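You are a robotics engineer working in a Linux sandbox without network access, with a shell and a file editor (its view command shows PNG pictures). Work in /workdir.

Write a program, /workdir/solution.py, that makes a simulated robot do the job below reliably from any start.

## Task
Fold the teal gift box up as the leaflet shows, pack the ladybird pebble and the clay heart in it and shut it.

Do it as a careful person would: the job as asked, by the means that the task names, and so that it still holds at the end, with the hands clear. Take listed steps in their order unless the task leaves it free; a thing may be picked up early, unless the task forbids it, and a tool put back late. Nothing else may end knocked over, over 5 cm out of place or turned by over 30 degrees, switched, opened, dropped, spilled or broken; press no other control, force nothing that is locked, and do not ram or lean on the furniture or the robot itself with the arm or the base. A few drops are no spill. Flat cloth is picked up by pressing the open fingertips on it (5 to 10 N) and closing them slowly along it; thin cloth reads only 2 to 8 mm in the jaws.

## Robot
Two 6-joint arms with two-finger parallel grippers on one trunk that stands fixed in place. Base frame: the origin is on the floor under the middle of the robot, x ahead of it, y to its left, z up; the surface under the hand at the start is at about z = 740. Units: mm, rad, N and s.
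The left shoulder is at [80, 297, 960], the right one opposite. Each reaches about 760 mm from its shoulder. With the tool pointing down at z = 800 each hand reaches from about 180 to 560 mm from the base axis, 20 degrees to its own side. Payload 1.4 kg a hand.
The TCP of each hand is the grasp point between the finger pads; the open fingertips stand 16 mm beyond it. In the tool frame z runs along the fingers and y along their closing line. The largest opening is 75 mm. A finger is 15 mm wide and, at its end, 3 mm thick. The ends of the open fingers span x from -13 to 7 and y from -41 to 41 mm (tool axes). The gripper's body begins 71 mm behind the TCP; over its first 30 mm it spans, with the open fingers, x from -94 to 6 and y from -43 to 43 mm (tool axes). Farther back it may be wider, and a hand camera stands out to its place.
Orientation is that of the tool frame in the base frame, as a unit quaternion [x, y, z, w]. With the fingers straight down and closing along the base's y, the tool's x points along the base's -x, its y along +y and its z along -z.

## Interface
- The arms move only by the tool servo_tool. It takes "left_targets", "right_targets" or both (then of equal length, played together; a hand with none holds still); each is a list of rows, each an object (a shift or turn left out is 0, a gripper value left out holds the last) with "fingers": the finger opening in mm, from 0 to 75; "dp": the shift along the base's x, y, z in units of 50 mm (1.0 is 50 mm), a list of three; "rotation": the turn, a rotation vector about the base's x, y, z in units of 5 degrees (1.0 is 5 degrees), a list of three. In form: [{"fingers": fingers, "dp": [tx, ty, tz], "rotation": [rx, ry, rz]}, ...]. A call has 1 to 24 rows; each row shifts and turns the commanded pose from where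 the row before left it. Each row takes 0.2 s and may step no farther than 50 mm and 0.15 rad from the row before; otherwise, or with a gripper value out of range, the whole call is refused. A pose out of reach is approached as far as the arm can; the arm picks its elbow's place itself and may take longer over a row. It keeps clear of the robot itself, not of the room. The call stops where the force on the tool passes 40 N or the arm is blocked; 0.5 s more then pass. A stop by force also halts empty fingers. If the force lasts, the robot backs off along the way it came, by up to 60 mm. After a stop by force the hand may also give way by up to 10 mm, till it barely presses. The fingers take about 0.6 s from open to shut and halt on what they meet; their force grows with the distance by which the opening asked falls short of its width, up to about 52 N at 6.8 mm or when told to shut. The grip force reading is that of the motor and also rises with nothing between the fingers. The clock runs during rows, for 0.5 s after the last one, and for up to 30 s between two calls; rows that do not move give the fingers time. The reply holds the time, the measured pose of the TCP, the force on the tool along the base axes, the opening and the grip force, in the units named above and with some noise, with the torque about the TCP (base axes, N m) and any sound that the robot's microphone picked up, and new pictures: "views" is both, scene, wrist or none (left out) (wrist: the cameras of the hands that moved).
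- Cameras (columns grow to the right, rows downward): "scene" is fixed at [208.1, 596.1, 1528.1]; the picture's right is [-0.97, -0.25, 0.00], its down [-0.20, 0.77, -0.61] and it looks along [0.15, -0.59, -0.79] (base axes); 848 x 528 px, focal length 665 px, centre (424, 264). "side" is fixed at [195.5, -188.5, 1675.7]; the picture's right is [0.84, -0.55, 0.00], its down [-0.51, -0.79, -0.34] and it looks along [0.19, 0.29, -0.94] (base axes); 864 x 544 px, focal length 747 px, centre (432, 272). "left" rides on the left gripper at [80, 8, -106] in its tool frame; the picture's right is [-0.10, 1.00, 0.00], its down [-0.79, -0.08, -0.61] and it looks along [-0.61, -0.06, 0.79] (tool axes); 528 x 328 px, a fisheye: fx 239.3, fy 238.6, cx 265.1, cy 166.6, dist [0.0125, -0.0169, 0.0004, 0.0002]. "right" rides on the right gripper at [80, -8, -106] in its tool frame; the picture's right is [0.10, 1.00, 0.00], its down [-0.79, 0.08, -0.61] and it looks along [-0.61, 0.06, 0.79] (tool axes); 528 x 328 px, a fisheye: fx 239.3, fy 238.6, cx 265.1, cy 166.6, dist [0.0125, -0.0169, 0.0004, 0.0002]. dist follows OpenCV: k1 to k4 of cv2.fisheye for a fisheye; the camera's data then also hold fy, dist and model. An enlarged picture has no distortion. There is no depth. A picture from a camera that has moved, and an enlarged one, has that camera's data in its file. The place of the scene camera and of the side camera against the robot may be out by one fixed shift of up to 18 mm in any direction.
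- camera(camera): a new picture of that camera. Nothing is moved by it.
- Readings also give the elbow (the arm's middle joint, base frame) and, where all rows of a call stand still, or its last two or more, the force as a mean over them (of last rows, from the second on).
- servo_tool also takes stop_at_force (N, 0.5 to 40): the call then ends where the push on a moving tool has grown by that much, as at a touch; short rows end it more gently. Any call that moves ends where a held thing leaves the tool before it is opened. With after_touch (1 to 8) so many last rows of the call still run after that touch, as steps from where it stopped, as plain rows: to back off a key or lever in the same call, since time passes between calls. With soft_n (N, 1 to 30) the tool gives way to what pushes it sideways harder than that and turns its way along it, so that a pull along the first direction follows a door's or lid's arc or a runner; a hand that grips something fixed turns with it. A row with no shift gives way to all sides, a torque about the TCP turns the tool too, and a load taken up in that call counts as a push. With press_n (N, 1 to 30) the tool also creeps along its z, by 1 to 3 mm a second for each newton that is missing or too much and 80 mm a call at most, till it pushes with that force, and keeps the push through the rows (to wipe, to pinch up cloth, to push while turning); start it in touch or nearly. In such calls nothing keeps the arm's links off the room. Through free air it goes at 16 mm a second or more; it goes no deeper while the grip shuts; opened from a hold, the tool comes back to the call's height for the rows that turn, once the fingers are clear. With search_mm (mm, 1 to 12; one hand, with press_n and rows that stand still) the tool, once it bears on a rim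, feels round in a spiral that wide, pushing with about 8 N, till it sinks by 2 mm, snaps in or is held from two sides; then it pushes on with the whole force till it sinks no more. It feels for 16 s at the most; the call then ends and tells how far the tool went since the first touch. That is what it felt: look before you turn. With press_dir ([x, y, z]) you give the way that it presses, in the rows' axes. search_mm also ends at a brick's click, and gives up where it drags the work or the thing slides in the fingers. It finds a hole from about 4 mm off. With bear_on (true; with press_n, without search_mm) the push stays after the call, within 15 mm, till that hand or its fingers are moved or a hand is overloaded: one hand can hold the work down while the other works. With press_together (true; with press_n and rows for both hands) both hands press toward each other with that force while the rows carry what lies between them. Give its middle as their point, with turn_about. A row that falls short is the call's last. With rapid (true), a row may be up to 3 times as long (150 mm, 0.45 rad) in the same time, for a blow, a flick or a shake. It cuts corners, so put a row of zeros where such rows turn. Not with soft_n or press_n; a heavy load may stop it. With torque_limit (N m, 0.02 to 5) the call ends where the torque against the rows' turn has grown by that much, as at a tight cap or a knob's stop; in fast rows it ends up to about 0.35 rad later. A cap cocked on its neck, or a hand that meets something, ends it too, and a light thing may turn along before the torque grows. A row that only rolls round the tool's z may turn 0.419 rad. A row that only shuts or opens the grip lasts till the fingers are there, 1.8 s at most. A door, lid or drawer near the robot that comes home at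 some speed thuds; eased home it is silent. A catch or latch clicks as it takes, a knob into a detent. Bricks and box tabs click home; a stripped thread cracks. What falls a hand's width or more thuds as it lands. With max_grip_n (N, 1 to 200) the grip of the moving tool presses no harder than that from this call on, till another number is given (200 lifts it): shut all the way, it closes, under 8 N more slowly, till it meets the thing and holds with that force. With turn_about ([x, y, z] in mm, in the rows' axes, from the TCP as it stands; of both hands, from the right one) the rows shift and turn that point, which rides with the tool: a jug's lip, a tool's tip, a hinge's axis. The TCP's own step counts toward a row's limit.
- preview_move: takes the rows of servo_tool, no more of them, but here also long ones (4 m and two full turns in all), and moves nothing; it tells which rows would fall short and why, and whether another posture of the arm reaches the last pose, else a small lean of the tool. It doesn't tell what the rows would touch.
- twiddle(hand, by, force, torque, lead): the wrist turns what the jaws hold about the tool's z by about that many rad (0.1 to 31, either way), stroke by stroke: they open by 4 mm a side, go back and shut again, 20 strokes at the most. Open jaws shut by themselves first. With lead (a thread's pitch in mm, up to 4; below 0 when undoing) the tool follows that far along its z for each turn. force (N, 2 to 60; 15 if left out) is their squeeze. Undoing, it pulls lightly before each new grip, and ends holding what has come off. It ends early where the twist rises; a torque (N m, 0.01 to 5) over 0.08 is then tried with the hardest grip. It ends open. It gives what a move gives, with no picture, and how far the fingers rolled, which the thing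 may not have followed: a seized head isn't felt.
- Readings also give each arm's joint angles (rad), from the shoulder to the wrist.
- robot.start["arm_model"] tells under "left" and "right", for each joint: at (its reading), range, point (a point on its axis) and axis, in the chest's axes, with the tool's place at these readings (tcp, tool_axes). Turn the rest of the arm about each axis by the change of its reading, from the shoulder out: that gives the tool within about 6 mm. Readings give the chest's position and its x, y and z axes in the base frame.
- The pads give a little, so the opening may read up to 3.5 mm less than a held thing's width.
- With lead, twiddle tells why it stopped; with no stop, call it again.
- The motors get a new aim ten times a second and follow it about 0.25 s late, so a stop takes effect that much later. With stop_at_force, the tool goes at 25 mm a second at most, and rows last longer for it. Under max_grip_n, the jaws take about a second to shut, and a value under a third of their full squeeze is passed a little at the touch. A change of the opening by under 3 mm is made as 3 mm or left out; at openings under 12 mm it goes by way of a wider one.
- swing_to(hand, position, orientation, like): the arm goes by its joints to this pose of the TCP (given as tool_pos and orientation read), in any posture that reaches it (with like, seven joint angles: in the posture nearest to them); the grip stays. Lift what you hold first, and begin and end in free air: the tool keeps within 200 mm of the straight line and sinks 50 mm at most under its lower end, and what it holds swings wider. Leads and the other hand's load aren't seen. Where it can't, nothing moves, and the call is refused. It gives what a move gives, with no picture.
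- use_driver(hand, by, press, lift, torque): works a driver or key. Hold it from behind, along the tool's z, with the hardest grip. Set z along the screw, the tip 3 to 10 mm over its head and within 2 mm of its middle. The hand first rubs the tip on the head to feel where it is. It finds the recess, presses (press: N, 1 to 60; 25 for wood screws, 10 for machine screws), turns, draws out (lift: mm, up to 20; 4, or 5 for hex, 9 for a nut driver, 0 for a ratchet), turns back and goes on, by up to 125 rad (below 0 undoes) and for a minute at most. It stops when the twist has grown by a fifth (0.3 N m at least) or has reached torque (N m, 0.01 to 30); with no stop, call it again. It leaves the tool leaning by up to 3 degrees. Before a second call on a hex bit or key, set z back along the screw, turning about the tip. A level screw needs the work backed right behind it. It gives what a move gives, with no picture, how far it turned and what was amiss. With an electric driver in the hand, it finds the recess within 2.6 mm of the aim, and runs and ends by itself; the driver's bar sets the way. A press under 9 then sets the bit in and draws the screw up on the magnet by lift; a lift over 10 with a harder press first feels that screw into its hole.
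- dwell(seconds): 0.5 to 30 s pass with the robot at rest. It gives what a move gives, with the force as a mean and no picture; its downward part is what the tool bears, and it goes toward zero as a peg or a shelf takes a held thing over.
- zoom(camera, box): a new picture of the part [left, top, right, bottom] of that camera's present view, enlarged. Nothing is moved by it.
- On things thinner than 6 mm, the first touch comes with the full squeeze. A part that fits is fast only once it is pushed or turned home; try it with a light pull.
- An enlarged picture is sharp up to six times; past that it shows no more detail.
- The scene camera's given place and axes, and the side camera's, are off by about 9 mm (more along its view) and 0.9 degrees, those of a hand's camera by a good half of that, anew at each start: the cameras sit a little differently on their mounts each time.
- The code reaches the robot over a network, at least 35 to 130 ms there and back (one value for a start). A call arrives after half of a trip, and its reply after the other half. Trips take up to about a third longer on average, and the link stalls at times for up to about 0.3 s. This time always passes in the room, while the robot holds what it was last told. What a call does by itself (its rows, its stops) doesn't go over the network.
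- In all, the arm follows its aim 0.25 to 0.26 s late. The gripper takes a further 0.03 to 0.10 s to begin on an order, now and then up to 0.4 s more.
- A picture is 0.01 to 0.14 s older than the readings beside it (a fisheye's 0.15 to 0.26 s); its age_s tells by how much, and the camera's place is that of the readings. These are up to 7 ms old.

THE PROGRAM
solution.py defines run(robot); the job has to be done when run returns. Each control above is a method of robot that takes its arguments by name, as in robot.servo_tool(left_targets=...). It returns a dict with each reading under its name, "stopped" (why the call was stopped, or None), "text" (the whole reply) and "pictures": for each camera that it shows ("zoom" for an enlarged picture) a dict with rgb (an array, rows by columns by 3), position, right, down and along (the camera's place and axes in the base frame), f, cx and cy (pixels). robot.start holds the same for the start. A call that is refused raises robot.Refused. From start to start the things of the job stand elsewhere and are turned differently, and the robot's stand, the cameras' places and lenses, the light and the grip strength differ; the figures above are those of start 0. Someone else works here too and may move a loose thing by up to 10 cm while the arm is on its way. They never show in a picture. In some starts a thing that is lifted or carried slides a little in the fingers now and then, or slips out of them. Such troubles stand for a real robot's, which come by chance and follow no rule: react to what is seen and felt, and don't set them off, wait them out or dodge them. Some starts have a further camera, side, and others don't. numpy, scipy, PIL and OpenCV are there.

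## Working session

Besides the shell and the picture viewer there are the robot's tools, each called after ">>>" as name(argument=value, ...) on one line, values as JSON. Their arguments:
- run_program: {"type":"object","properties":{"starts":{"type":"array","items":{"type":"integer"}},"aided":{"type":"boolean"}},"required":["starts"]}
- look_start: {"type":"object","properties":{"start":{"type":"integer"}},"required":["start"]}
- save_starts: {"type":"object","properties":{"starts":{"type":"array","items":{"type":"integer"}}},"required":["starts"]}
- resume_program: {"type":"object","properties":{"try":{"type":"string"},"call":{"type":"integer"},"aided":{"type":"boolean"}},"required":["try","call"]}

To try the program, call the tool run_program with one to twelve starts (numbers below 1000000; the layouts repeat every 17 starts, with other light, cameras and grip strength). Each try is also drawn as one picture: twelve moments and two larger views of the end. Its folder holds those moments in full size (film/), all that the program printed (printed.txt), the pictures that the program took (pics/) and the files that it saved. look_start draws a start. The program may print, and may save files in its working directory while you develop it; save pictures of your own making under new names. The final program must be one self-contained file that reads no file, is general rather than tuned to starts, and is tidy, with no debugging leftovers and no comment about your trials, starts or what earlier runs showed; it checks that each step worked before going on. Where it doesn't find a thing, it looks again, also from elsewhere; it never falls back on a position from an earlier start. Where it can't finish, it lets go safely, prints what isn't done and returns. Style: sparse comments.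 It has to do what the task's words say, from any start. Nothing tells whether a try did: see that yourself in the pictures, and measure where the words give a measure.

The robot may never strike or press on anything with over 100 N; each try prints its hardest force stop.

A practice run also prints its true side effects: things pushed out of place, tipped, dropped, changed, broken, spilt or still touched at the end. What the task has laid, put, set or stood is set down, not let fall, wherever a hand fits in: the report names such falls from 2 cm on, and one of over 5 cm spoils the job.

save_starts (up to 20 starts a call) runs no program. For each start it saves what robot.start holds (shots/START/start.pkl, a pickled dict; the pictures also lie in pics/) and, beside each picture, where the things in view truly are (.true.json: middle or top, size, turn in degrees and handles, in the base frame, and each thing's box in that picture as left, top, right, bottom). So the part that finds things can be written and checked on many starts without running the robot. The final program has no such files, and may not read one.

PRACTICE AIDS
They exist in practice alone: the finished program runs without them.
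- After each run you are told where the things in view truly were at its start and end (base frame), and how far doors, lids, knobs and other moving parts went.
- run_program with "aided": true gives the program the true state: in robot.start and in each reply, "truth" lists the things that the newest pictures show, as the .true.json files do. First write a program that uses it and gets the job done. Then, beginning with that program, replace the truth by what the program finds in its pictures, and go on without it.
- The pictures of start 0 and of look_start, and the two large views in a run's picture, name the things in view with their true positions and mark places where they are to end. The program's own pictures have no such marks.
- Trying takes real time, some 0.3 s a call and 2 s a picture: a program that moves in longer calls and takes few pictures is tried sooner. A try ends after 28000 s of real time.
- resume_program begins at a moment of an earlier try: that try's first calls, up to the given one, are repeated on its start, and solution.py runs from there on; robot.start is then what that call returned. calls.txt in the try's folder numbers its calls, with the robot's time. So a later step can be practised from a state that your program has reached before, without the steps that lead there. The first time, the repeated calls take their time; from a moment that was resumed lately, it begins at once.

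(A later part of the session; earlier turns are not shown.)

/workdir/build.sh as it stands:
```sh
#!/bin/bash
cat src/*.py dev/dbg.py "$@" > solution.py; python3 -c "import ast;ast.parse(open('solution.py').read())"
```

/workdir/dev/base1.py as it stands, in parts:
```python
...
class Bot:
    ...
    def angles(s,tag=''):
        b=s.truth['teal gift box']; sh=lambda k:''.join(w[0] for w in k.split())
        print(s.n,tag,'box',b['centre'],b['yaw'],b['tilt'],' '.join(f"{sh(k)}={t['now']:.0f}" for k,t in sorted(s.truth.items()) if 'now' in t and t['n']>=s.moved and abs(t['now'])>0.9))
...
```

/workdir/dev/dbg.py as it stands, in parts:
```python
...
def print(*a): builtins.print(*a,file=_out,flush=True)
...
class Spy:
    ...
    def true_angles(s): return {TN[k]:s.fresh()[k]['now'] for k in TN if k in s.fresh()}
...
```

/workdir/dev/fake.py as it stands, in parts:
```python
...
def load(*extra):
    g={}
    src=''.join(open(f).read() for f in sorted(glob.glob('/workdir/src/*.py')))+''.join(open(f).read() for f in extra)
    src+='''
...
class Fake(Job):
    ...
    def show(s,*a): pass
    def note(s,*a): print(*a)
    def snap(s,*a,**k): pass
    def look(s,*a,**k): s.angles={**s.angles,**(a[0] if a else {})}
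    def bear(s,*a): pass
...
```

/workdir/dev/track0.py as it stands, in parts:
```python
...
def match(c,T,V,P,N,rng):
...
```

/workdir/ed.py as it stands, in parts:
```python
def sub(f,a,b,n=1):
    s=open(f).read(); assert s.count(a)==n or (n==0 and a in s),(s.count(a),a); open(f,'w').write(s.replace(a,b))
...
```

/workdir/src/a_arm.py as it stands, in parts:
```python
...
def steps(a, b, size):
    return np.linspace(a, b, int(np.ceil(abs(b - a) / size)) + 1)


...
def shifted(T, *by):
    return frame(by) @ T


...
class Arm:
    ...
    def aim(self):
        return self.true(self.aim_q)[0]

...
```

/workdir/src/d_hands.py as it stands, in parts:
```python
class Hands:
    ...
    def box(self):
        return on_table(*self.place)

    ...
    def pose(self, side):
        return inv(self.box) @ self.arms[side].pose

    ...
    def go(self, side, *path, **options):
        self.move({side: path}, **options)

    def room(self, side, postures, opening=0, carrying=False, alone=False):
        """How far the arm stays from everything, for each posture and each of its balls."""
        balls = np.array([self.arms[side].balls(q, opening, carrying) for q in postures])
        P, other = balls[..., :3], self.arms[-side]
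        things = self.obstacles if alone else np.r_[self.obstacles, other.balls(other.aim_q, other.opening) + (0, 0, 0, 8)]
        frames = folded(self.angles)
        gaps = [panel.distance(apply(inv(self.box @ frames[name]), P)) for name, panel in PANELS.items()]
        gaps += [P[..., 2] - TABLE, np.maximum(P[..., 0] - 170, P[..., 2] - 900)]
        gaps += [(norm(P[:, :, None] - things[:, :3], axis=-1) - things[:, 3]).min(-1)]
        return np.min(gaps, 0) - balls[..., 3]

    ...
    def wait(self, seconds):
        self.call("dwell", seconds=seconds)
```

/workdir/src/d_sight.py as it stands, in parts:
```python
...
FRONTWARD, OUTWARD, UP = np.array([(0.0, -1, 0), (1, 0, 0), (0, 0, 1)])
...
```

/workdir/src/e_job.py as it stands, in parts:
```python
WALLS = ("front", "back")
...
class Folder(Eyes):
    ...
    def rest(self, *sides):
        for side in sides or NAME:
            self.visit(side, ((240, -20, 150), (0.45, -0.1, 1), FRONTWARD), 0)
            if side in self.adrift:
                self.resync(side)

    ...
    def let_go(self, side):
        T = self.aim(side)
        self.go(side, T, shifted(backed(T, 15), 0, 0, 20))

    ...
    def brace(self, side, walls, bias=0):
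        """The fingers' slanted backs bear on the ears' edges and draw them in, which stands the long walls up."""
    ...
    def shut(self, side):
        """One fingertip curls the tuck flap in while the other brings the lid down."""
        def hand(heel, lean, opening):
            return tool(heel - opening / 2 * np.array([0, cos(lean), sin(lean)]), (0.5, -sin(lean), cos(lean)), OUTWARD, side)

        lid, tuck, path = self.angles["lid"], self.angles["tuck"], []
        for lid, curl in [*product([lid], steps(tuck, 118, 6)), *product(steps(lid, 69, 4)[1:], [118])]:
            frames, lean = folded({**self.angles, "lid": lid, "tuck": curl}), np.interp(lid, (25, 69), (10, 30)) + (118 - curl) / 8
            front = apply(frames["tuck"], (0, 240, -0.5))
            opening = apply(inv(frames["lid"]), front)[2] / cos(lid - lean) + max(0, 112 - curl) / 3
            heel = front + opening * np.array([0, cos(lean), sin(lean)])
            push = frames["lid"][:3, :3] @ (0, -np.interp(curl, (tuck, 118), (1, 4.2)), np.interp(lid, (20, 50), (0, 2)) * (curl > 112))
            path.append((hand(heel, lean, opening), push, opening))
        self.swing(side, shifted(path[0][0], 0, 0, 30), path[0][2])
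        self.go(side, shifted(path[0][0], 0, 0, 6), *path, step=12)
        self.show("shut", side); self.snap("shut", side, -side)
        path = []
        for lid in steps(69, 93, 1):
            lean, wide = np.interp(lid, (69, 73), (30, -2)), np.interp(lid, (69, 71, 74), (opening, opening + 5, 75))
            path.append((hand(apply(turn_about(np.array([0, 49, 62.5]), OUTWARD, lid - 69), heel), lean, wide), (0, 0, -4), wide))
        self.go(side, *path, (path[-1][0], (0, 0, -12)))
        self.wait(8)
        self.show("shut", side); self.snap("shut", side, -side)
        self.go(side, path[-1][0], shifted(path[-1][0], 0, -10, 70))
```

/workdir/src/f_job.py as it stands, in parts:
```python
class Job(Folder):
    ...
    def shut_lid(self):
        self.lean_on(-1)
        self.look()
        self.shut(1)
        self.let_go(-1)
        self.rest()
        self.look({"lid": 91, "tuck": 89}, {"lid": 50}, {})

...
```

```bash
cd /workdir && cat runs/108_start31/out.txt | sed -e 's/  */ /g' | cut -c1-210; cat runs/107_start31/out.txt | sed -e 's/  */ /g' | cut -c1-170 | head -30; for s in 106_start19 106_start23 106_start26 106_start29 106_start30 106_start31 105_start0 105_start3 105_start5 105_start10 105_start16; do echo == $s; grep -E ' shut ' runs/$s/out.txt | head -4| sed -e 's/  */ /g' | cut -c1-140; done
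```

```text
534 main [415.3 6. -91.3] | err [ 1. 0.2 -0.2] sh 0.91 
539 [ 0. 34.4 145.1] e [ 4. -8.1 -0.3] off [0. 0. 0.] F [ 0.7 -2. 5.3] ff [ 0. -0. -4.2] 35 35.9 back=90 lid=10 tuck=114
541 [ 0. 18.8 137.1] e [ 1.9 2.1 -8.7] off [-2.8 5.7 0.2] F [-2.3 1.8 1.6] ff [ 0. 0.8 -4.1] 34 32.4 back=90 lid=10 tuck=133
543 [ 0. 5.8 126.2] e [ 1.5 11.6 1.1] off [-4.2 4.2 6.3] F [-1. 4.1 3.3] ff [ 0. 1.4 -3.9] 35 33.1 back=91 lid=11 tuck=132
545 [ 0. -4.8 114.3] e [ 0.6 11.3 6.9] off [-5.2 -3.9 5.5] F [-0.9 3.3 2.4] ff [ 0. 1.6 -4. ] 36 34.7 back=91 lid=19 tuck=131
547 [ 0. -12.5 100.9] e [-0.4 1.8 3.9] off [ -5.6 -11.9 0.7] F [-1. 2.6 3.3] ff [ 0. 1.8 -4.2] 38 36.3 back=91 lid=38 tuck=126
549 [ 0. -16.8 86.4] e [-0.6 -3.1 2.4] off [ -5.3 -13.2 -2.1] F [-0.8 0.9 3.7] ff [ 0. 2.5 -4. ] 40 39.8 back=91 lid=54 tuck=121
551 [ 0. -17.6 71.7] e [ 0.2 -1.3 4.3] off [ -4.9 -11. -3.8] F [ 1.2 -1.4 4.5] ff [ 0. 3.2 -3.4] 44 43.3 back=91 lid=63 tuck=122
 # 551 shut R p [ 0.2 -18.9 76. ] err [5.1 9.7 8.1] F [ 1.2 -1.4 4.5] o 43.3 g 2.0
553 shut [428.0, 6.0, 741.0] -91.0 0 lid=63 tuck=122 feR=90
 # 556 shut R p [ 1.3 -35.6 60.7] err [ 1.3 4.6 -2. ] F [-0.5 1. 13.5] o 74.9 g 0.1
558 shut [428.0, 6.0, 741.0] -91.0 0 lid=92 tuck=88 feR=89
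560 end [428.0, 6.0, 741.0] -91.0 0 lid=92 tuck=88 tL=91 feR=89
534 main [415.4 5.9 -91.1] | err [ 0.9 0.2 -0.3] feL=2 sh 0.90 
 # 534 lean L p [-83.6 -14.6 53.7] err [-2.8 -4.5 -5.8] F [-4.9 -1.1 18.9] o 12.9 g 5.2
539 [ 1.7 10. 1.4] [-83.5 -14.6 53.6] lid=12 tuck=132 wL=93 wR=94
541 [ 1.6 12.6 2.2] [-83.5 -14.6 53.6] lid=16 tuck=134 wL=93 wR=94
543 [ 1.3 15.1 4.8] [-83.4 -14.6 53.6] lid=20 tuck=137 wL=93 wR=94
545 [ 1.6 15. 6. ] [-83.4 -14.6 53.6] lid=28 tuck=140 wL=93 wR=94
547 [ 1.6 15.1 7.4] [-83.3 -14.6 53.6] lid=32 tuck=138 wL=93 wR=94
549 [ 1.3 20.2 11.9] [-83.3 -14.6 53.6] lid=31 tuck=137 wL=93 wR=94
ABORT
== 106_start19
 # 549 shut R p [-0.4 4.8 89.8] err [-0.4 23. 18.9] F [0.6 0. 4.9] o 43.8 g 2.4
551 shut [425.0, -4.0, 741.0] -91.0 0 lid=31 tuck=132 tR=90
 # 554 shut R p [-2.6 -3.4 76.5] err [-2.6 37. 14.6] F [ 1.8 1.9 14.4] o 74.9 g 1.7
556 shut [424.0, -4.0, 741.0] -91.0 0 lid=24 tuck=93 tR=89
== 106_start23
 # 548 shut R p [ 0.2 3.1 90. ] err [ 0.2 20.9 18.6] F [ 2.6 -0.4 5.7] o 43.1 g 2.6
550 shut [420.0, 2.0, 741.0] -86.0 0 lid=32 tuck=133 tL=94 iL=86 tR=86
 # 553 shut R p [-3.1 -4.3 74.8] err [-3.1 36. 12.3] F [-0.7 2.6 14.8] o 75.0 g 2.1
555 shut [420.0, 2.0, 741.0] -86.0 0 lid=25 tuck=93 tL=94 iL=86 tR=86
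== 106_start26
 # 603 shut R p [-1.3 0.6 89.6] err [-1.3 18.6 18.5] F [0.6 0.2 5.7] o 43.2 g 2.4
605 shut [423.0, 3.0, 741.0] -89.0 0 lid=34 tuck=133 tL=94 iL=86
 # 608 shut R p [-2.7 -4.5 74.6] err [-2.7 35.9 12.5] F [ 1.2 2.9 14.5] o 75.1 g 0.1
610 shut [423.0, 3.0, 741.0] -89.0 0 lid=26 tuck=96 tL=94 iL=86
== 106_start29
 # 544 shut R p [ 0.5 4.2 89.2] err [ 0.5 22.2 18.1] F [0.5 1.4 5.3] o 43.7 g 2.4
546 shut [422.0, 13.0, 741.0] -89.0 0 lid=31 tuck=132 tL=92 tR=78
 # 549 shut R p [-2.3 -3.9 75.3] err [-2.3 36.5 13.2] F [ 2.3 1.6 14.3] o 74.9 g 2.3
551 shut [422.0, 12.0, 741.0] -89.0 0 lid=25 tuck=94 tL=92 tR=78
== 106_start30
 # 537 shut R p [-0.2 3.6 90.3] err [-0.2 21.7 19.3] F [0.8 0.1 6.7] o 42.3 g 2.8
539 shut [420.0, -1.0, 741.0] -91.0 0 lid=32 tuck=135 tL=94 iL=86 tR=84
 # 542 shut R p [-1.8 -3.7 75.3] err [-1.8 36.7 13.3] F [ 0.4 2.9 15.1] o 75.0 g 2.2
544 shut [420.0, -2.0, 741.0] -91.0 0 lid=25 tuck=96 tL=94 iL=86 tR=84
== 106_start31
 # 537 shut R p [ 1.3 1.6 89.6] err [ 1.3 19.2 17.9] F [1.6 0. 4.9] o 42.5 g 2.4
539 shut [428.0, 6.0, 741.0] -91.0 0 lid=34 tuck=134
 # 542 shut R p [-3.3 -4.7 73.8] err [-3.3 35.6 11. ] F [ 1.2 1.7 14.3] o 74.9 g 1.7
544 shut [428.0, 6.0, 741.0] -91.0 0 lid=27 tuck=98
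== 105_start0
 # 530 shut R p [ 2. -19.7 73.1] err [ 2. -1.9 1.6] F [ 0.6 -4.9 6.7] o 43.1 g 2.6
532 shut [433.0, -1.0, 741.0] -89.0 0 lid=70 tuck=116 tL=94 iL=86 tR=91
 # 535 shut R p [ 3.1 -36.5 61.1] err [ 3.1 3.8 -1.5] F [ 1.1 -2.5 13.8] o 74.4 g 0.0
537 shut [433.0, -1.0, 741.0] -89.0 0 lid=92 tuck=88 tL=94 iL=86 tR=90
== 105_start3
 # 579 shut R p [ 6.8 -17.6 72. ] err [6.8 0.7 1.2] F [ 1.1 -3.8 7. ] o 43.6 g 1.0
581 shut [432.0, 7.0, 741.0] -90.0 0 lid=72 tuck=112
 # 584 shut R p [ 6.6 -34.7 60.8] err [ 6.6 5.7 -0.9] F [ 1.3 -0.5 11.8] o 74.6 g 0.0
586 shut [432.0, 7.0, 741.0] -90.0 0 lid=92 tuck=88
== 105_start5
 # 523 shut R p [ 1.2 -19.8 73.6] err [ 1.2 -1.6 2.8] F [ 1.2 -3.6 7.4] o 42.9 g 3.9
525 shut [428.0, 3.0, 741.0] -90.0 0 lid=69 tuck=116 feL=91 tR=90
 # 528 shut R p [ 1.8 -37.2 61.7] err [ 1.8 3.3 -0. ] F [ 0.8 -0.4 13.4] o 74.6 g 0.0
530 shut [428.0, 3.0, 741.0] -90.0 0 lid=92 tuck=88 feL=91 tR=90
== 105_start10
 # 676 shut R p [ 3.3 -18.5 69.3] err [ 3.3 -0.3 -1.6] F [ 3.6 -4.5 4.3] o 43.9 g 1.9
678 shut [437.0, -25.0, 741.0] -87.0 0 lid=73 tuck=116 tL=94 iL=86 tR=89
 # 681 shut R p [ 1.5 -34.3 61.5] err [ 1.5 6.1 -0.4] F [ 0.7 -0.9 12.7] o 74.8 g 0.0
683 shut [437.0, -26.0, 741.0] -87.0 0 lid=92 tuck=88 tL=94 iL=86 tR=89
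== 105_start16
 # 605 shut R p [ 1.6 -18.5 74.4] err [ 1.6 -0.8 2.7] F [ 0.6 -1.8 5.4] o 43.1 g 2.0
607 shut [426.0, -6.0, 741.0] -91.0 0 lid=69 tuck=116 beL=91 tR=89
 # 610 shut R p [ 3.2 -34.6 62.2] err [ 3.2 5.7 -0.6] F [-0.7 0.7 14. ] o 74.8 g 0.1
612 shut [426.0, -6.0, 741.0] -91.0 0 lid=92 tuck=88 beL=91 tR=89
```

```bash
cd /workdir && ls runs/105_start0 | grep -v '^p[0-9]' ; python3 - <<'E'
import pickle,glob
for d in sorted(glob.glob('runs/10[5-6]_*')):
    L=pickle.load(open(d+'/log.pkl','rb'))
    print(d)
    for nm in ('right lid wing','left lid wing','tuck flap'):
        o=[]
        for e in L:
            for t in e['r'].get('truth',[]):
                if t['name'].endswith(nm) and t['now']>20 and 'time' in e['r'] or t['name'].endswith(nm) and t['now']>20:
                    if not o or abs(o[-1][1]-t['now'])>0.35: o.append((e['n'],t['now']))
        print('  ',nm,' '.join(f'{n}:{a:.1f}' for n,a in o[:12]))
E
```

```text
cal80.pkl
calls.txt
film
film.png
log.pkl
looks.pkl
mark_back.txt
mark_close.txt
mark_flaps.txt
mark_fold_lid.txt
mark_lock_sides.txt
mark_lockleft.txt
mark_lockright.txt
mark_pack_items.txt
mark_parked.txt
mark_prepare.txt
mark_raise_walls.txt
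mark_station.txt
mark_survey.txt
mark_turn_ears.txt
out.txt
pics
printed.txt
solution.py
runs/105_start0
   right lid wing 474:172.0 475:171.4 478:99.5
   left lid wing 502:164.9 503:172.0 506:100.6
   tuck flap 462:115.6 463:120.0 466:67.6 475:64.0 486:63.3 494:67.6 529:115.6 533:90.3 534:88.1
runs/105_start10
   right lid wing 620:170.7 624:99.4
   left lid wing 648:169.4 652:98.8
   tuck flap 593:69.1 597:37.1 606:39.1 607:99.2 608:99.7 611:56.9 653:56.5 675:109.5 676:115.8 679:90.8 680:88.1
runs/105_start16
   right lid wing 549:170.3 553:99.0
   left lid wing 577:170.0 581:99.2
   tuck flap 508:75.2 509:73.6 513:40.4 523:91.8 525:92.2 527:52.6 536:49.6 537:105.1 541:61.3 554:59.0 604:115.8 608:94.4
runs/105_start3
   right lid wing 523:171.5 527:100.0
   left lid wing 551:171.7 555:100.7
   tuck flap 483:81.2 484:82.1 487:46.3 497:85.4 501:49.1 510:48.7 511:101.6 515:58.8 528:56.9 578:114.9 579:111.8 582:89.7
runs/105_start5
   right lid wing 467:172.0 468:170.7 471:99.2
   left lid wing 495:169.6 499:98.9
   tuck flap 440:69.0 441:66.1 445:36.3 455:100.4 456:102.3 459:58.1 468:57.5 522:115.8 526:90.0 527:88.1
runs/106_start19
   right lid wing 493:164.6 497:95.6
   left lid wing 521:162.6 522:164.8 525:93.9
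   tuck flap 466:81.4 467:78.2 471:43.6 481:96.7 485:55.2 526:54.7 548:134.9 549:132.1 552:89.7 553:92.6 557:75.4 560:101.5
runs/106_start23
   right lid wing 492:164.5 493:163.1 496:94.7
   left lid wing 520:165.3 524:95.2
   tuck flap 451:69.0 452:65.3 456:36.3 465:36.7 466:77.6 470:42.2 480:93.6 484:53.4 497:53.0 547:137.8 548:133.1 551:90.3
runs/106_start26
   right lid wing 547:162.6 551:94.3
   left lid wing 575:162.0 579:93.1
   tuck flap 506:76.3 507:75.7 511:42.8 520:43.2 521:92.9 522:93.6 525:53.4 534:51.9 535:107.5 539:62.5 552:60.4 602:134.0
runs/106_start29
   right lid wing 488:156.7 489:165.8 492:95.8
   left lid wing 516:162.1 520:94.1
   tuck flap 461:80.6 462:80.1 466:45.2 475:46.0 476:106.0 477:108.5 480:61.7 493:60.2 543:136.2 544:132.1 547:89.1 548:93.5
runs/106_start30
   right lid wing 481:169.6 482:164.5 485:94.7
   left lid wing 509:162.4 513:94.5
   tuck flap 468:90.5 469:96.5 470:100.9 473:57.0 514:56.5 536:134.3 537:134.8 540:90.4 541:96.3 545:77.2 548:104.0 563:103.6
runs/106_start31
   right lid wing 481:162.3 482:162.8 485:94.4
   left lid wing 509:161.3 513:92.7
   tuck flap 454:72.2 455:70.8 459:37.8 468:38.3 469:96.8 470:100.7 473:56.5 514:56.1 536:135.8 537:134.0 540:92.8 541:97.8
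runs/106_start32
   right lid wing 
   left lid wing 
   tuck flap 
```

```bash
cd /workdir && cat ed.py && cp -r src bak/src_1345 && python3 - <<'E'
from ed import *
sub('src/d_hands.py','''    def room(self''','''    def follow(self, side, path):
        """Plays a path piece by piece and leads the command by as much as the hand trails."""
        lead = np.zeros(3)
        for k in range(0, len(path), 3):
            piece = path[k:k + 3]
            self.go(side, *[(shifted(T, *lead), *rest) for T, *rest in piece], step=12)
            miss = (piece[-1][0] - self.pose(side))[:3, 3]
            self.note("follow", piece[-1][0][:3, 3], "miss", miss, "lead", lead); self.snap("follow", -side)
            lead = np.clip(lead + 0.6 * miss, -20, 20)

    def room(self''')
sub('src/e_job.py','''            push = frames["lid"][:3, :3] @ (0, -np.interp(curl, (tuck, 118), (1, 4.2)), np.interp(lid, (20, 50), (0, 2)) * (curl > 112))
''','''            push = frames["lid"][:3, :3] @ (0, -np.interp(curl, (tuck, 105), (1, 2.8)), np.interp(lid - start, (0, 8, 50), (0, 1.8, 2.8)))
''')
sub('src/e_job.py','''        lid, tuck, path = self.angles["lid"], self.angles["tuck"], []
        for lid, curl in [*product([lid], steps(tuck, 118, 6)), *product(steps(lid, 69, 4)[1:], [118])]:''','''        start, tuck, path = self.angles["lid"], self.angles["tuck"], []
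        for lid, curl in [*product([start], steps(tuck, 118, 8)), *product(steps(start, 69, 4)[1:], [118])]:''')
sub('src/e_job.py','''        self.go(side, shifted(path[0][0], 0, 0, 6), *path, step=12)
        self.show("shut"''','''        self.go(side, shifted(path[0][0], 0, 0, 6), step=12)
        self.follow(side, path)
        self.show("shut"''')
sub('src/e_job.py','''shifted(path[-1][0], 0, -10, 70))''','''shifted(path[-1][0], 0, 0, 50), shifted(path[-1][0], 10 * side, 25, 115))''')
E
cat > dev/x2.py <<'E'
def main(j):
    j.shut_lid(); j.wait(30); j.snap('end'); print(j.robot.true_angles()['lid'])
E
./build.sh runs/106_start31/mark_fold_lid.txt dev/x2.py
```

```text
def sub(f,a,b,n=1):
    s=open(f).read(); assert s.count(a)==n or (n==0 and a in s),(s.count(a),a); open(f,'w').write(s.replace(a,b))
def cut(f,a,b,new):
    s=open(f).read(); i=s.index(a); j=s.index(b,i+1) if b else len(s); open(f,'w').write(s[:i]+new+s[j:])
```

>>> resume_program(try="106_start31", call=527, aided=true)

```text
start 31: the program ran to its end; ended at 1023 s after 45 calls; force stops 0; side effects: none; picture: runs/109_start31/film.png
truly, at the start (base frame, mm): teal gift box middle [399.0, 114.0, 741.0], turned -90.0 degrees; ladybird pebble middle [596.0, 260.0, 751.0], turned -159.0 degrees; teal gift box inside top [403.0, 114.0, 743.0], turned -90.0 degrees; clay heart middle [479.0, -266.0, 748.0], turned 64.0 degrees; teal gift box left wall top middle [400.0, 262.0, 741.0], turned to -0.0 degrees (shut 90.0, open 0.0); teal gift box left front ear middle [322.0, 216.0, 741.0], turned to -0.0 degrees (shut 90.0, open 0.0); teal gift box left outer wall middle [400.0, 228.0, 741.0], turned to -0.0 degrees (shut 90.0, open 0.0); teal gift box left inner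 wall middle [400.0, 295.0, 741.0], turned to -0.0 degrees (shut 90.0, open 0.0); teal gift box right inner wall middle [399.0, -67.0, 741.0], turned to -0.0 degrees (shut 90.0, open 0.0); teal gift box right wall top middle [399.0, -34.0, 741.0], turned to -0.0 degrees (shut 90.0, open 0.0); teal gift box right front ear middle [321.0, 13.0, 741.0], turned to -0.0 degrees (shut 90.0, open 0.0); teal gift box right outer wall middle [399.0, 0.0, 741.0], turned to -0.0 degrees (shut 90.0, open 0.0); teal gift box left back ear middle [478.0, 215.0, 741.0], turned to 0.0 degrees (shut 90.0, open 0.0); teal gift box front wall middle [320.0, 114.0, 741.0], turned to 0.0 degrees (shut 90.0, open 0.0); teal gift box right back ear middle [477.0, 13.0, 741.0], turned to 0.0 degrees (shut 90.0, open 0.0); teal gift box back wall middle [479.0, 114.0, 741.0], turned to -0.0 degrees (shut 90.0, open 0.0)
truly, at the end (base frame, mm): teal gift box middle [428.0, 6.0, 741.0], turned -91.0 degrees; ladybird pebble middle [429.0, 31.0, 754.0], turned -179.0 degrees; teal gift box inside top [432.0, 5.0, 743.0], turned -91.0 degrees; clay heart middle [426.0, -24.0, 751.0], turned -40.0 degrees; teal gift box left wall top middle [429.0, 86.0, 803.0], turned to 90.3 degrees (shut 90.0, open 0.0); teal gift box right wall top middle [426.0, -75.0, 802.0], turned to 90.9 degrees (shut 90.0, open 0.0); teal gift box left outer wall middle [429.0, 89.0, 772.0], turned to 89.6 degrees (shut 90.0, open 0.0); teal gift box left inner wall middle [429.0, 82.0, 773.0], turned to 89.0 degrees (shut 90.0, open 0.0); teal gift box left lid wing middle [431.0, 76.0, 778.0], turned to 92.6 degrees (shut 90.0, open 0.0); teal gift box right outer wall middle [426.0, -78.0, 772.0], turned to 89.5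 degrees (shut 90.0, open 0.0); teal gift box right inner wall middle [426.0, -71.0, 773.0], turned to 88.4 degrees (shut 90.0, open 0.0); teal gift box right lid wing middle [428.0, -65.0, 778.0], turned to 94.3 degrees (shut 90.0, open 0.0); teal gift box lid middle [428.0, 6.0, 800.0], turned to 91.5 degrees (shut 90.0, open 0.0); teal gift box front wall middle [378.0, 7.0, 772.0], turned to 89.2 degrees (shut 90.0, open 0.0); teal gift box tuck flap middle [381.0, 6.0, 771.0], turned to 88.1 degrees (shut 90.0, open 0.0); white one-by-four window frame middle [372.0, -493.0, 761.0], turned 93.0 degrees
truly, parts that move: teal gift box left wall top turns from 90 (shut) to 0 (open) degrees: -0 at the start, -0 to 91.3 on the way, 90.3 at the end; teal gift box left front ear turns from 90 (shut) to 0 (open) degrees: -0 at the start, -0 to 90.2 on the way, 90.2 at the end; teal gift box left outer wall turns from 90 (shut) to 0 (open) degrees: -0 at the start, -0 to 90.4 on the way, 89.6 at the end; teal gift box left inner wall turns from 90 (shut) to 0 (open) degrees: -0 at the start, -0 to 90.4 on the way, 89 at the end; teal gift box right inner wall turns from 90 (shut) to 0 (open) degrees: -0 at the start, -0 to 88.4 on the way, 88.4 at the end; teal gift box right wall top turns from 90 (shut) to 0 (open) degrees: -0 at the start, -0 to 91 on the way, 90.9 at the end; teal gift box right front ear turns from 90 (shut) to 0 (open) degrees: -0 at the start, -0 to 89.5 on the way, 89.4 at the end; teal gift box right outer wall turns from 90 (shut) to 0 (open) degrees: -0 at the start, -0 to 89.6 on the way, 89.5 at the end
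```

```bash
cd /workdir && cat > sh.sh <<'E'
#!/bin/bash
for d in runs/$1_*; do echo == $d; sed -n '/follow/,$p' $d/out.txt | sed -e 's/  */ /g' -e 's/follow \[[^]]*,[^]]*\] [-0-9.]* 0/@/' | tr '\n' '~' | sed -e 's/~[0-9]* @//g' | tr '~' '\n' | sed -E 's/ (feL|beL|oL|tL|iL|feR|beR|oR|tR|iR)=[0-9]+//g'| cut -c1-150 | head -${2:-30}; done
E
chmod +x sh.sh; ./sh.sh 109
```

```text
== runs/109_start31
538 follow [ 0. 41. 177.5] miss [-1.9 3. 1.6] lead [0. 0. 0.] lid=6 tuck=68
540 follow [ 0. 35.8 161.3] miss [-3.3 2. -1.9] lead [-1.1 1.8 1. ] lid=6 tuck=87
542 follow [ 0. 34.4 145.1] miss [-3.1 2.2 -3.8] lead [-3.1 3. -0.1] lid=6 tuck=113
544 follow [ 0. 18.8 137.1] miss [-0.4 4.8 6.7] lead [-5. 4.3 -2.4] lid=12 tuck=125
546 follow [ 0. 5.8 126.3] miss [-0.3 -3. 0.5] lead [-5.2 7.2 1.6] lid=17 tuck=126
548 follow [ 0. -4.8 114.3] miss [ 0. -4.7 0. ] lead [-5.4 5.3 1.9] lid=27 tuck=129
550 follow [ 0. -12.5 100.9] miss [-0.1 -4. -1.7] lead [-5.4 2.5 1.9] lid=38 tuck=128
552 follow [ 0. -16.8 86.4] miss [ 0.4 -3.7 -2.5] lead [-5.5 0.1 0.9] lid=50 tuck=129
554 follow [ 0. -17.6 71.7] miss [-0. -2. -4.8] lead [-5.2 -2.1 -0.6] lid=60 tuck=128
 # 555 shut R p [ 0. -15.7 76.5] err [5.2 4.1 5.5] F [ 0.3 -0.8 7.1] o 42.5 g 2.5
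557 shut [428.0, 6.0, 741.0] -91.0 0 lid=60 tuck=128
 # 560 shut R p [ 1.3 -33.3 60.7] err [ 1.3 6.9 -2.1] F [ 0.4 0.1 12.5] o 74.9 g 0.1
562 shut [428.0, 6.0, 741.0] -91.0 0 lid=92 tuck=88
570 shut_lid [415.2 5.6 -91.3] lid=92 tuck=88 | err [ 1.2 -0. -0.1] lid=2 sh 0.94 
572 end [428.0, 6.0, 741.0] -91.0 0 lid=92
91.5
```

```bash
cd /workdir && cat > dev/x2.py <<'E'
def main(j):
    side=-1
    for wall in WALLS:
        if j.angles[wall] < 69: j.brace(side,[wall]); j.let_go(side)
    j.rest(side); j.look(dict.fromkeys(WALLS,73))
    def rep(tag):
        j.snap('b',1,quiet=True); A=j.robot.true_angles(); print(j.robot.n,tag,j.pose(side)[:3,3],j.aim(side)[:3,3],j.arms[side].opening,{k:A.get(k) for k in WALLS},j.box[:3,:3].T@j.robot.last['left_wrist_force'])
    j.brace(side,WALLS,-2); rep('brace')
    for k in range(8):
        j.go(side,*[(shifted(j.aim(side),0,-2,0),-18*UP)]*2); rep('shift')
    for k in range(8):
        j.go(side,*[(shifted(j.aim(side),0,2,0),-18*UP)]*2); rep('back')
    j.bear(side,18); rep('bear')
E
./build.sh runs/106_start32/mark_turn_ears.txt dev/x2.py
```

```text
(no output)
```

>>> resume_program(try="106_start32", call=320, aided=true)

```text
start 32: the program ran to its end; ended at 616 s after 49 calls; force stops 0; side effects: gift box left front ear is still touched; gift box left back ear is still touched; picture: runs/110_start32/film.png
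truly, at the start (base frame, mm): teal gift box middle [329.0, -64.0, 741.0], turned -66.0 degrees; ladybird pebble middle [378.0, 255.0, 751.0], turned -70.0 degrees; teal gift box inside top [333.0, -63.0, 743.0], turned -66.0 degrees; clay heart middle [424.0, -325.0, 748.0], turned -148.0 degrees; teal gift box left back ear middle [359.0, 60.0, 741.0], turned to 0.0 degrees (shut 90.0, open 0.0); teal gift box left wall top middle [268.0, 70.0, 741.0], turned to -0.0 degrees (shut 90.0, open 0.0); teal gift box left outer wall middle [282.0, 40.0, 741.0], turned to -0.0 degrees (shut 90.0, open 0.0); teal gift box left inner wall middle [255.0, 100.0, 741.0], turned to -0.0 degrees (shut 90.0, open 0.0); teal gift box left lid wing middle [434.0, 86.0, 741.0], turned to 0.0 degrees (shut 90.0, open 0.0); teal gift box left front ear middle [216.0, -4.0, 741.0], turned to -0.0 degrees (shut 90.0, open 0.0); teal gift box back wall middle [402.0, -32.0, 741.0], turned to -0.0 degrees (shut 90.0, open 0.0); white one-by-four window frame middle [322.0, -493.0, 761.0], turned 93.0 degrees; teal gift box lid middle [473.0, 0.0, 741.0], turned to -0.0 degrees (shut 90.0, open 0.0); black one-by-two brick middle [318.0, -574.0, 752.0], turned -88.0 degrees; teal gift box front wall middle [257.0, -97.0, 741.0], turned to 0.0 degrees (shut 90.0, open 0.0); teal gift box tuck flap middle [540.0, 31.0, 741.0], turned to -0.0 degrees (shut 90.0, open 0.0)
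truly, at the end (base frame, mm): teal gift box middle [416.0, -5.0, 741.0], turned -89.0 degrees; ladybird pebble middle [513.0, 287.0, 751.0], turned -27.0 degrees; teal gift box inside top [420.0, -5.0, 743.0], turned -89.0 degrees; clay heart middle [502.0, -303.0, 748.0], turned 166.0 degrees; teal gift box left front ear middle [388.0, 69.0, 769.0], turned to 104.1 degrees (shut 90.0, open 0.0); teal gift box left back ear middle [449.0, 72.0, 774.0], turned to 97.6 degrees (shut 90.0, open 0.0); teal gift box left outer wall middle [415.0, 109.0, 742.0], turned to 0.8 degrees (shut 90.0, open 0.0); teal gift box left lid wing middle [486.0, 90.0, 847.0], turned to 0.2 degrees (shut 90.0, open 0.0); teal gift box front wall middle [369.0, -6.0, 772.0], turned to 92.8 degrees (shut 90.0, open 0.0); teal gift box back wall middle [471.0, -5.0, 772.0], turned to 78.3 degrees (shut 90.0, open 0.0); teal gift box left wall top middle [414.0, 142.0, 742.0], turned to 0.6 degrees (shut 90.0, open 0.0); teal gift box lid middle [487.0, -5.0, 848.0], turned to -0.3 degrees (shut 90.0, open 0.0); teal gift box left inner wall middle [414.0, 173.0, 753.0], turned to 19.4 degrees (shut 90.0, open 0.0); teal gift box right front ear middle [391.0, -85.0, 769.0], turned to 92.4 degrees (shut 90.0, open 0.0); teal gift box right back ear middle [451.0, -85.0, 774.0], turned to 90.9 degrees (shut 90.0, open 0.0); teal gift box tuck flap middle [503.0, -4.0, 920.0], turned to 0.0 degrees (shut 90.0, open 0.0)
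truly, parts that move: teal gift box left back ear turns from 90 (shut) to 0 (open) degrees: 0 at the start, -0.9 to 167.6 on the way, 97.6 at the end; teal gift box left wall top turns from 90 (shut) to 0 (open) degrees: -0 at the start, -0.3 to 11.5 on the way, 0.6 at the end; teal gift box left outer wall turns from 90 (shut) to 0 (open) degrees: -0 at the start, -1.1 to 1.3 on the way, 0.8 at the end; teal gift box left inner wall turns from 90 (shut) to 0 (open) degrees: -0 at the start, -0 to 44.1 on the way, 19.4 at the end; teal gift box left lid wing turns from 90 (shut) to 0 (open) degrees: 0 at the start, 0 to 0.2 on the way, 0.2 at the end; teal gift box left front ear turns from 90 (shut) to 0 (open) degrees: -0 at the start, -0 to 172 on the way, 104.1 at the end; teal gift box back wall turns from 90 (shut) to 0 (open) degrees: -0 at the start, -0 to 93 on the way, 78.3 at the end; teal gift box lid turns from 90 (shut) to 0 (open) degrees: -0 at the start, -0.8 to 7.8 on the way, -0.3 at the end
```

```bash
cd /workdir; cat runs/110*/out.txt | sed -e 's/  */ /g' | cut -c1-170
```

```text
332 main [415.7 2.8 -88.3] feR=92 beR=91 | err [ 1. 0.1 -0.1] iL=3 feR=7 sh 0.93 
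335 brace [-57.7 -4.7 52.7] [-55.6 -4.8 56.1] 35.4 {'front': 92.9, 'back': 82.8} [-1.1 -3.6 21.5]
337 shift [-57.7 -5.9 52.3] [-55.6 -6.8 56.2] 35.8 {'front': 93.0, 'back': 82.3} [-0.1 2.5 20.1]
339 shift [-57.6 -6.3 52.4] [-55.6 -8.8 56.2] 35.8 {'front': 93.0, 'back': 82.2} [-0.6 3.9 18.9]
341 shift [-57.8 -7.1 52.2] [-55.6 -10.8 56.2] 35.8 {'front': 93.0, 'back': 79.9} [ 0.2 3.3 17.2]
343 shift [-57.7 -7.4 52.2] [-55.6 -12.8 56.2] 35.8 {'front': 93.0, 'back': 78.3} [-0.4 4.8 18.1]
345 shift [-57.9 -7.3 52.2] [-55.6 -14.8 56.2] 35.8 {'front': 93.0, 'back': 77.6} [-1.5 4.9 18.1]
347 shift [-58.1 -7.6 52.4] [-55.6 -16.8 56.3] 35.8 {'front': 93.0, 'back': 77.6} [ 0.4 4.4 16.4]
349 shift [-58.1 -7.7 52.6] [-55.6 -18.8 56.3] 35.6 {'front': 93.0, 'back': 77.6} [-0.1 5.2 16.4]
351 shift [-58.3 -7.9 52.7] [-55.6 -20.8 56.3] 35.6 {'front': 93.0, 'back': 77.6} [-0. 5.9 16.5]
353 back [-57.9 -5.7 53.5] [-55.6 -18.8 56.3] 35.6 {'front': 93.0, 'back': 77.6} [ 0.3 2.3 17.5]
355 back [-58. -5.5 53.2] [-55.6 -16.8 56.3] 35.8 {'front': 93.0, 'back': 77.6} [-0.8 -0.1 19.6]
357 back [-58.1 -5.4 52.9] [-55.6 -14.8 56.2] 35.8 {'front': 93.0, 'back': 77.7} [ 0.5 0.8 18.9]
359 back [-58.4 -5.2 52.8] [-55.6 -12.8 56.2] 35.6 {'front': 93.0, 'back': 77.8} [ 1.2 -0.9 19.4]
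361 back [-58.4 -5.2 52.7] [-55.6 -10.8 56.2] 35.6 {'front': 93.0, 'back': 77.9} [ 1.5 -2.1 21. ]
363 back [-58.4 -5. 52.9] [-55.6 -8.8 56.2] 35.4 {'front': 93.0, 'back': 78.0} [ 0.5 -2.4 20.9]
365 back [-57.9 -5.4 52.7] [-55.6 -6.8 56.2] 35.2 {'front': 92.9, 'back': 78.3} [ 0. -3. 21.3]
367 back [-58.9 -4.1 52.7] [-55.6 -4.9 56.2] 35.2 {'front': 92.9, 'back': 78.3} [-1. -4.8 22.8]
369 bear [-58.4 -4.7 53. ] [-55.6 -4.9 56.2] 35.2 {'front': 92.8, 'back': 78.3} [ 0.7 -1.2 20.2]
```

```bash
cd /workdir && python3 - <<'E'
import pickle,glob,numpy as np
def dump(d,a,b,h):
    print(d)
    for e in pickle.load(open(f'runs/{d}/log.pkl','rb')):
        if a<=e['n']<=b:
            r=e['r']; print(e['n'],e['name'],r.get('time'),r.get(h+'_tool_pos'),r.get(h+'_joint angles'),r.get(h+'_opening'),r.get(h+'_gripper_force'),r.get(h+'_wrist_force'))
dump('106_start31',92,100,'left'); dump('106_start31',397,401,'left'); dump('106_start26',86,93,'left');dump('106_start26',103,108,'left')
E
ls runs/106_start26/pics | head -60 | tr '\n' ' '
```

```text
106_start31
92 servo_tool 136.7 [505.3, 307.7, 787.1] [-0.037, 0.7, 0.0, 1.67, 0.44, 1.395, -0.49] 37.4 21.4 [5.3, 0.3, -2.0]
93 servo_tool 138.2 [513.9, 302.8, 761.8] [-0.024, 0.777, 0.0, 1.651, 0.377, 1.4, -0.478] 37.4 21.5 [-8.4, 0.3, 2.4]
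94 camera None None None None None None
95 servo_tool 140.3 [507.2, 307.6, 788.5] [-0.035, 0.696, 0.0, 1.67, 0.435, 1.4, -0.487] 48.4 0.0 [4.8, -0.1, -1.6]
96 servo_tool 143.3 [534.7, 283.9, 887.1] [0.091, 1.038, 0.0, 0.634, 1.422, 1.573, -0.654] 48.4 0.1 [-7.3, 0.8, -1.8]
97 dwell 144.3 [534.7, 283.9, 887.1] [0.091, 1.038, 0.0, 0.634, 1.422, 1.573, -0.654] 48.4 0.1 [-6.5, 0.9, -1.8]
98 camera None None None None None None
99 zoom None None None None None None
100 servo_tool 147.1 [534.7, 283.9, 887.1] [0.091, 1.038, 0.0, 0.634, 1.422, 1.573, -0.654] 48.4 0.0 [-6.4, 0.9, -1.7]
106_start31
397 servo_tool 714.5 [523.5, 281.2, 889.1] [0.134, 0.777, 0.0, 1.11, 1.201, 1.573, -1.391] 0.0 40.3 [-6.7, 1.7, -1.0]
398 dwell 715.5 [523.5, 281.2, 889.1] [0.134, 0.777, 0.0, 1.11, 1.201, 1.573, -1.391] 0.0 40.4 [-6.8, 1.0, -1.3]
399 camera None None None None None None
400 zoom None None None None None None
401 servo_tool 716.8 [523.5, 281.2, 889.1] [0.134, 0.777, 0.0, 1.11, 1.201, 1.573, -1.391] 0.0 40.0 [-6.3, 1.1, -1.6]
106_start26
86 zoom None None None None None None
87 servo_tool 128.6 [487.6, 261.6, 890.2] [0.096, 0.901, 0.0, 0.89, 1.375, 1.607, 0.075] 75.1 0.0 [-7.2, 1.4, -1.5]
88 servo_tool 130.4 [468.9, 266.2, 805.5] [0.101, 0.88, 0.0, 1.271, 1.021, 1.611, -0.024] 66.1 0.0 [2.1, -0.7, -0.4]
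89 servo_tool 131.9 [470.2, 266.2, 767.4] [0.101, 0.937, 0.0, 1.323, 0.901, 1.609, -0.028] 66.1 0.1 [-2.9, 0.8, 0.6]
90 servo_tool 135.2 [470.0, 266.2, 771.1] [0.101, 0.935, 0.0, 1.312, 0.92, 1.611, -0.03] 29.5 18.9 [-4.4, 0.7, 4.9]
91 servo_tool 136.7 [470.6, 266.8, 769.0] [0.099, 0.939, 0.0, 1.312, 0.913, 1.611, -0.03] 41.4 0.0 [-0.3, -0.3, 1.6]
92 servo_tool 138.1 [467.9, 266.1, 829.5] [0.103, 0.846, 0.0, 1.232, 1.096, 1.611, -0.03] 41.4 0.0 [5.9, -0.2, -2.8]
93 servo_tool 140.3 [373.5, 248.1, 899.2] [-0.03, 0.326, 0.0, 1.81, 0.951, 1.19, -0.012] 0.0 27.7 [6.1, 0.8, 0.5]
106_start26
103 servo_tool 149.3 [488.3, 265.5, 890.8] [0.087, 0.899, 0.0, 0.892, 1.374, 1.606, 0.068] 0.0 27.3 [-5.3, 1.0, -1.0]
104 servo_tool 151.1 [473.1, 266.1, 807.3] [0.099, 0.883, 0.0, 1.253, 1.023, 1.609, -0.026] 66.4 0.0 [2.5, 0.3, 0.1]
105 servo_tool 152.7 [469.9, 265.2, 765.4] [0.103, 0.939, 0.0, 1.328, 0.892, 1.609, -0.024] 66.4 0.1 [-0.1, 0.0, 0.9]
106 servo_tool 155.5 [468.0, 266.0, 762.0] [0.103, 0.946, 0.0, 1.332, 0.89, 1.611, -0.028] 37.3 21.0 [-1.9, -0.3, 2.0]
107 servo_tool 156.7 [468.8, 266.4, 785.0] [0.101, 0.918, 0.0, 1.288, 0.97, 1.611, -0.03] 37.3 21.7 [6.1, 0.3, -3.0]
108 servo_tool 160.1 [509.4, 301.7, 797.5] [0.058, 1.019, 0.0, 1.04, 1.091, 1.613, -0.483] 37.3 21.2 [-1.8, -0.7, 0.6]
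000_left.json 000_left.png 000_right.json 000_right.png 000_scene.json 000_scene.png 000_side.json 000_side.png 006_left.json 006_left.png 009_left.json 009_left.png 013_left.json 013_left.png 016_left.json 016_left.png 020_left.json 020_left.png 024_left.json 024_left.png 027_left.json 027_left.png 031_left.json 031_left.png 034_left.json 034_left.png 038_left.json 038_left.png 042_left.json 042_left.png 046_left.json 046_left.png 049_left.json 049_left.png 053_right.json 053_right.png 056_right.json 056_right.png 060_right.json 060_right.png 063_right.json 063_right.png 067_right.json 067_right.png 071_right.json 071_right.png 074_right.json 074_right.png 078_right.json 078_right.png 081_right.json 081_right.png 085_right.json 085_right.png 089_right.json 089_right.png 093_right.json 093_right.png 096_right.json 096_right.png 
```

```bash
cd /workdir && python3 - <<'E'
import pickle,glob,re,numpy as np
rows=[]
for d in sorted(glob.glob('runs/10[56]_*')+glob.glob('runs/09[789]_*')):
    L={e['n']:e for e in pickle.load(open(d+'/log.pkl','rb'))}
    for l in open(d+'/out.txt'):
        m=re.match(r'(\d+) (ladybird pebble|clay heart) \[(.*?)\].*err \[(.*?)\]',l)
        if m:
            n=int(m[1]); P=np.array(m[3].split(),float); e=np.array(m[4].split(),float); h='left' if P[1]>0 else 'right'
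            k=max(i for i in L if i<=n and 'time' in L[i]['r']); q=L[k]['r'][h+'_joint angles']
            k0=max(i for i in L if i<k-1 and 'time' in L[i]['r']); q0=L[k0]['r'][h+'_joint angles']
            rows.append((q[3],d[5:],n,h[0],e,q[1],q[4],np.round(np.subtract(q,q0)[[1,3,4]],2)))
for r in sorted(rows,key=lambda r:r[0]):
    if r[0]<0.85 or np.abs(r[4]).max()>3: print(*r)
print(len(rows))
E
```

```text
0.569 105_start0 428 r [2.2 0. ] 1.065 1.464 [ 0.29 -0.55  0.25]
0.572 105_start0 405 l [ 5.2 -1.8] 1.061 1.454 [ 0.74 -1.23  0.54]
0.618 106_start31 116 r [8.2 1.5] 1.054 1.421 [ 0.02 -0.41  0.39]
0.634 106_start31 99 l [6.6 1.7] 1.038 1.422 [ 0.34 -1.04  0.99]
0.654 106_start29 116 r [-0.4  0.2] 1.028 1.443 [ 0.01 -0.41  0.39]
0.677 105_start0 99 l [ 3.1 -0.2] 1.016 1.4 [-0.   -0.35  0.34]
0.686 099_start8 116 r [  9.9 -10.3] 1.007 1.374 [ 0.01 -0.37  0.36]
0.688 106_start32 99 l [1.7 1.7] 1.004 1.403 [-0.01 -0.39  0.38]
0.724 106_start23 86 l [-1.8  2.1] 0.983 1.171 [ 0.94 -1.06 -0.13]
0.726 105_start16 103 r [-0.  -0.3] 0.986 1.457 [ 0.65 -1.06  0.48]
0.731 099_start11 118 r [-1.7 -0.1] 0.984 1.396 [ 0.42 -1.19  1.18]
0.77 106_start31 86 l [1.3 1. ] 0.953 1.089 [ 0.91 -1.02 -0.21]
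0.778 105_start16 86 l [0.2 1.1] 0.953 1.356 [ 0.91 -1.02  0.06]
0.782 099_start11 105 r [-1.4 -0.8] 0.983 1.094 [ 0.15 -0.21  0.07]
0.829 098_start0 99 l [-0.3  1.6] 0.935 1.33 [-0.03 -0.3   0.31]
0.829 105_start10 100 l [-1.5  2.5] 0.935 1.077 [-0.19 -0.01 -0.09]
0.843 106_start26 119 r [-1.5 -0.4] 0.929 1.382 [ 0.6  -0.96  0.43]
0.846 098_start7 99 l [-1.6  2.6] 0.939 1.375 [-0.01 -0.32  0.33]
81
```

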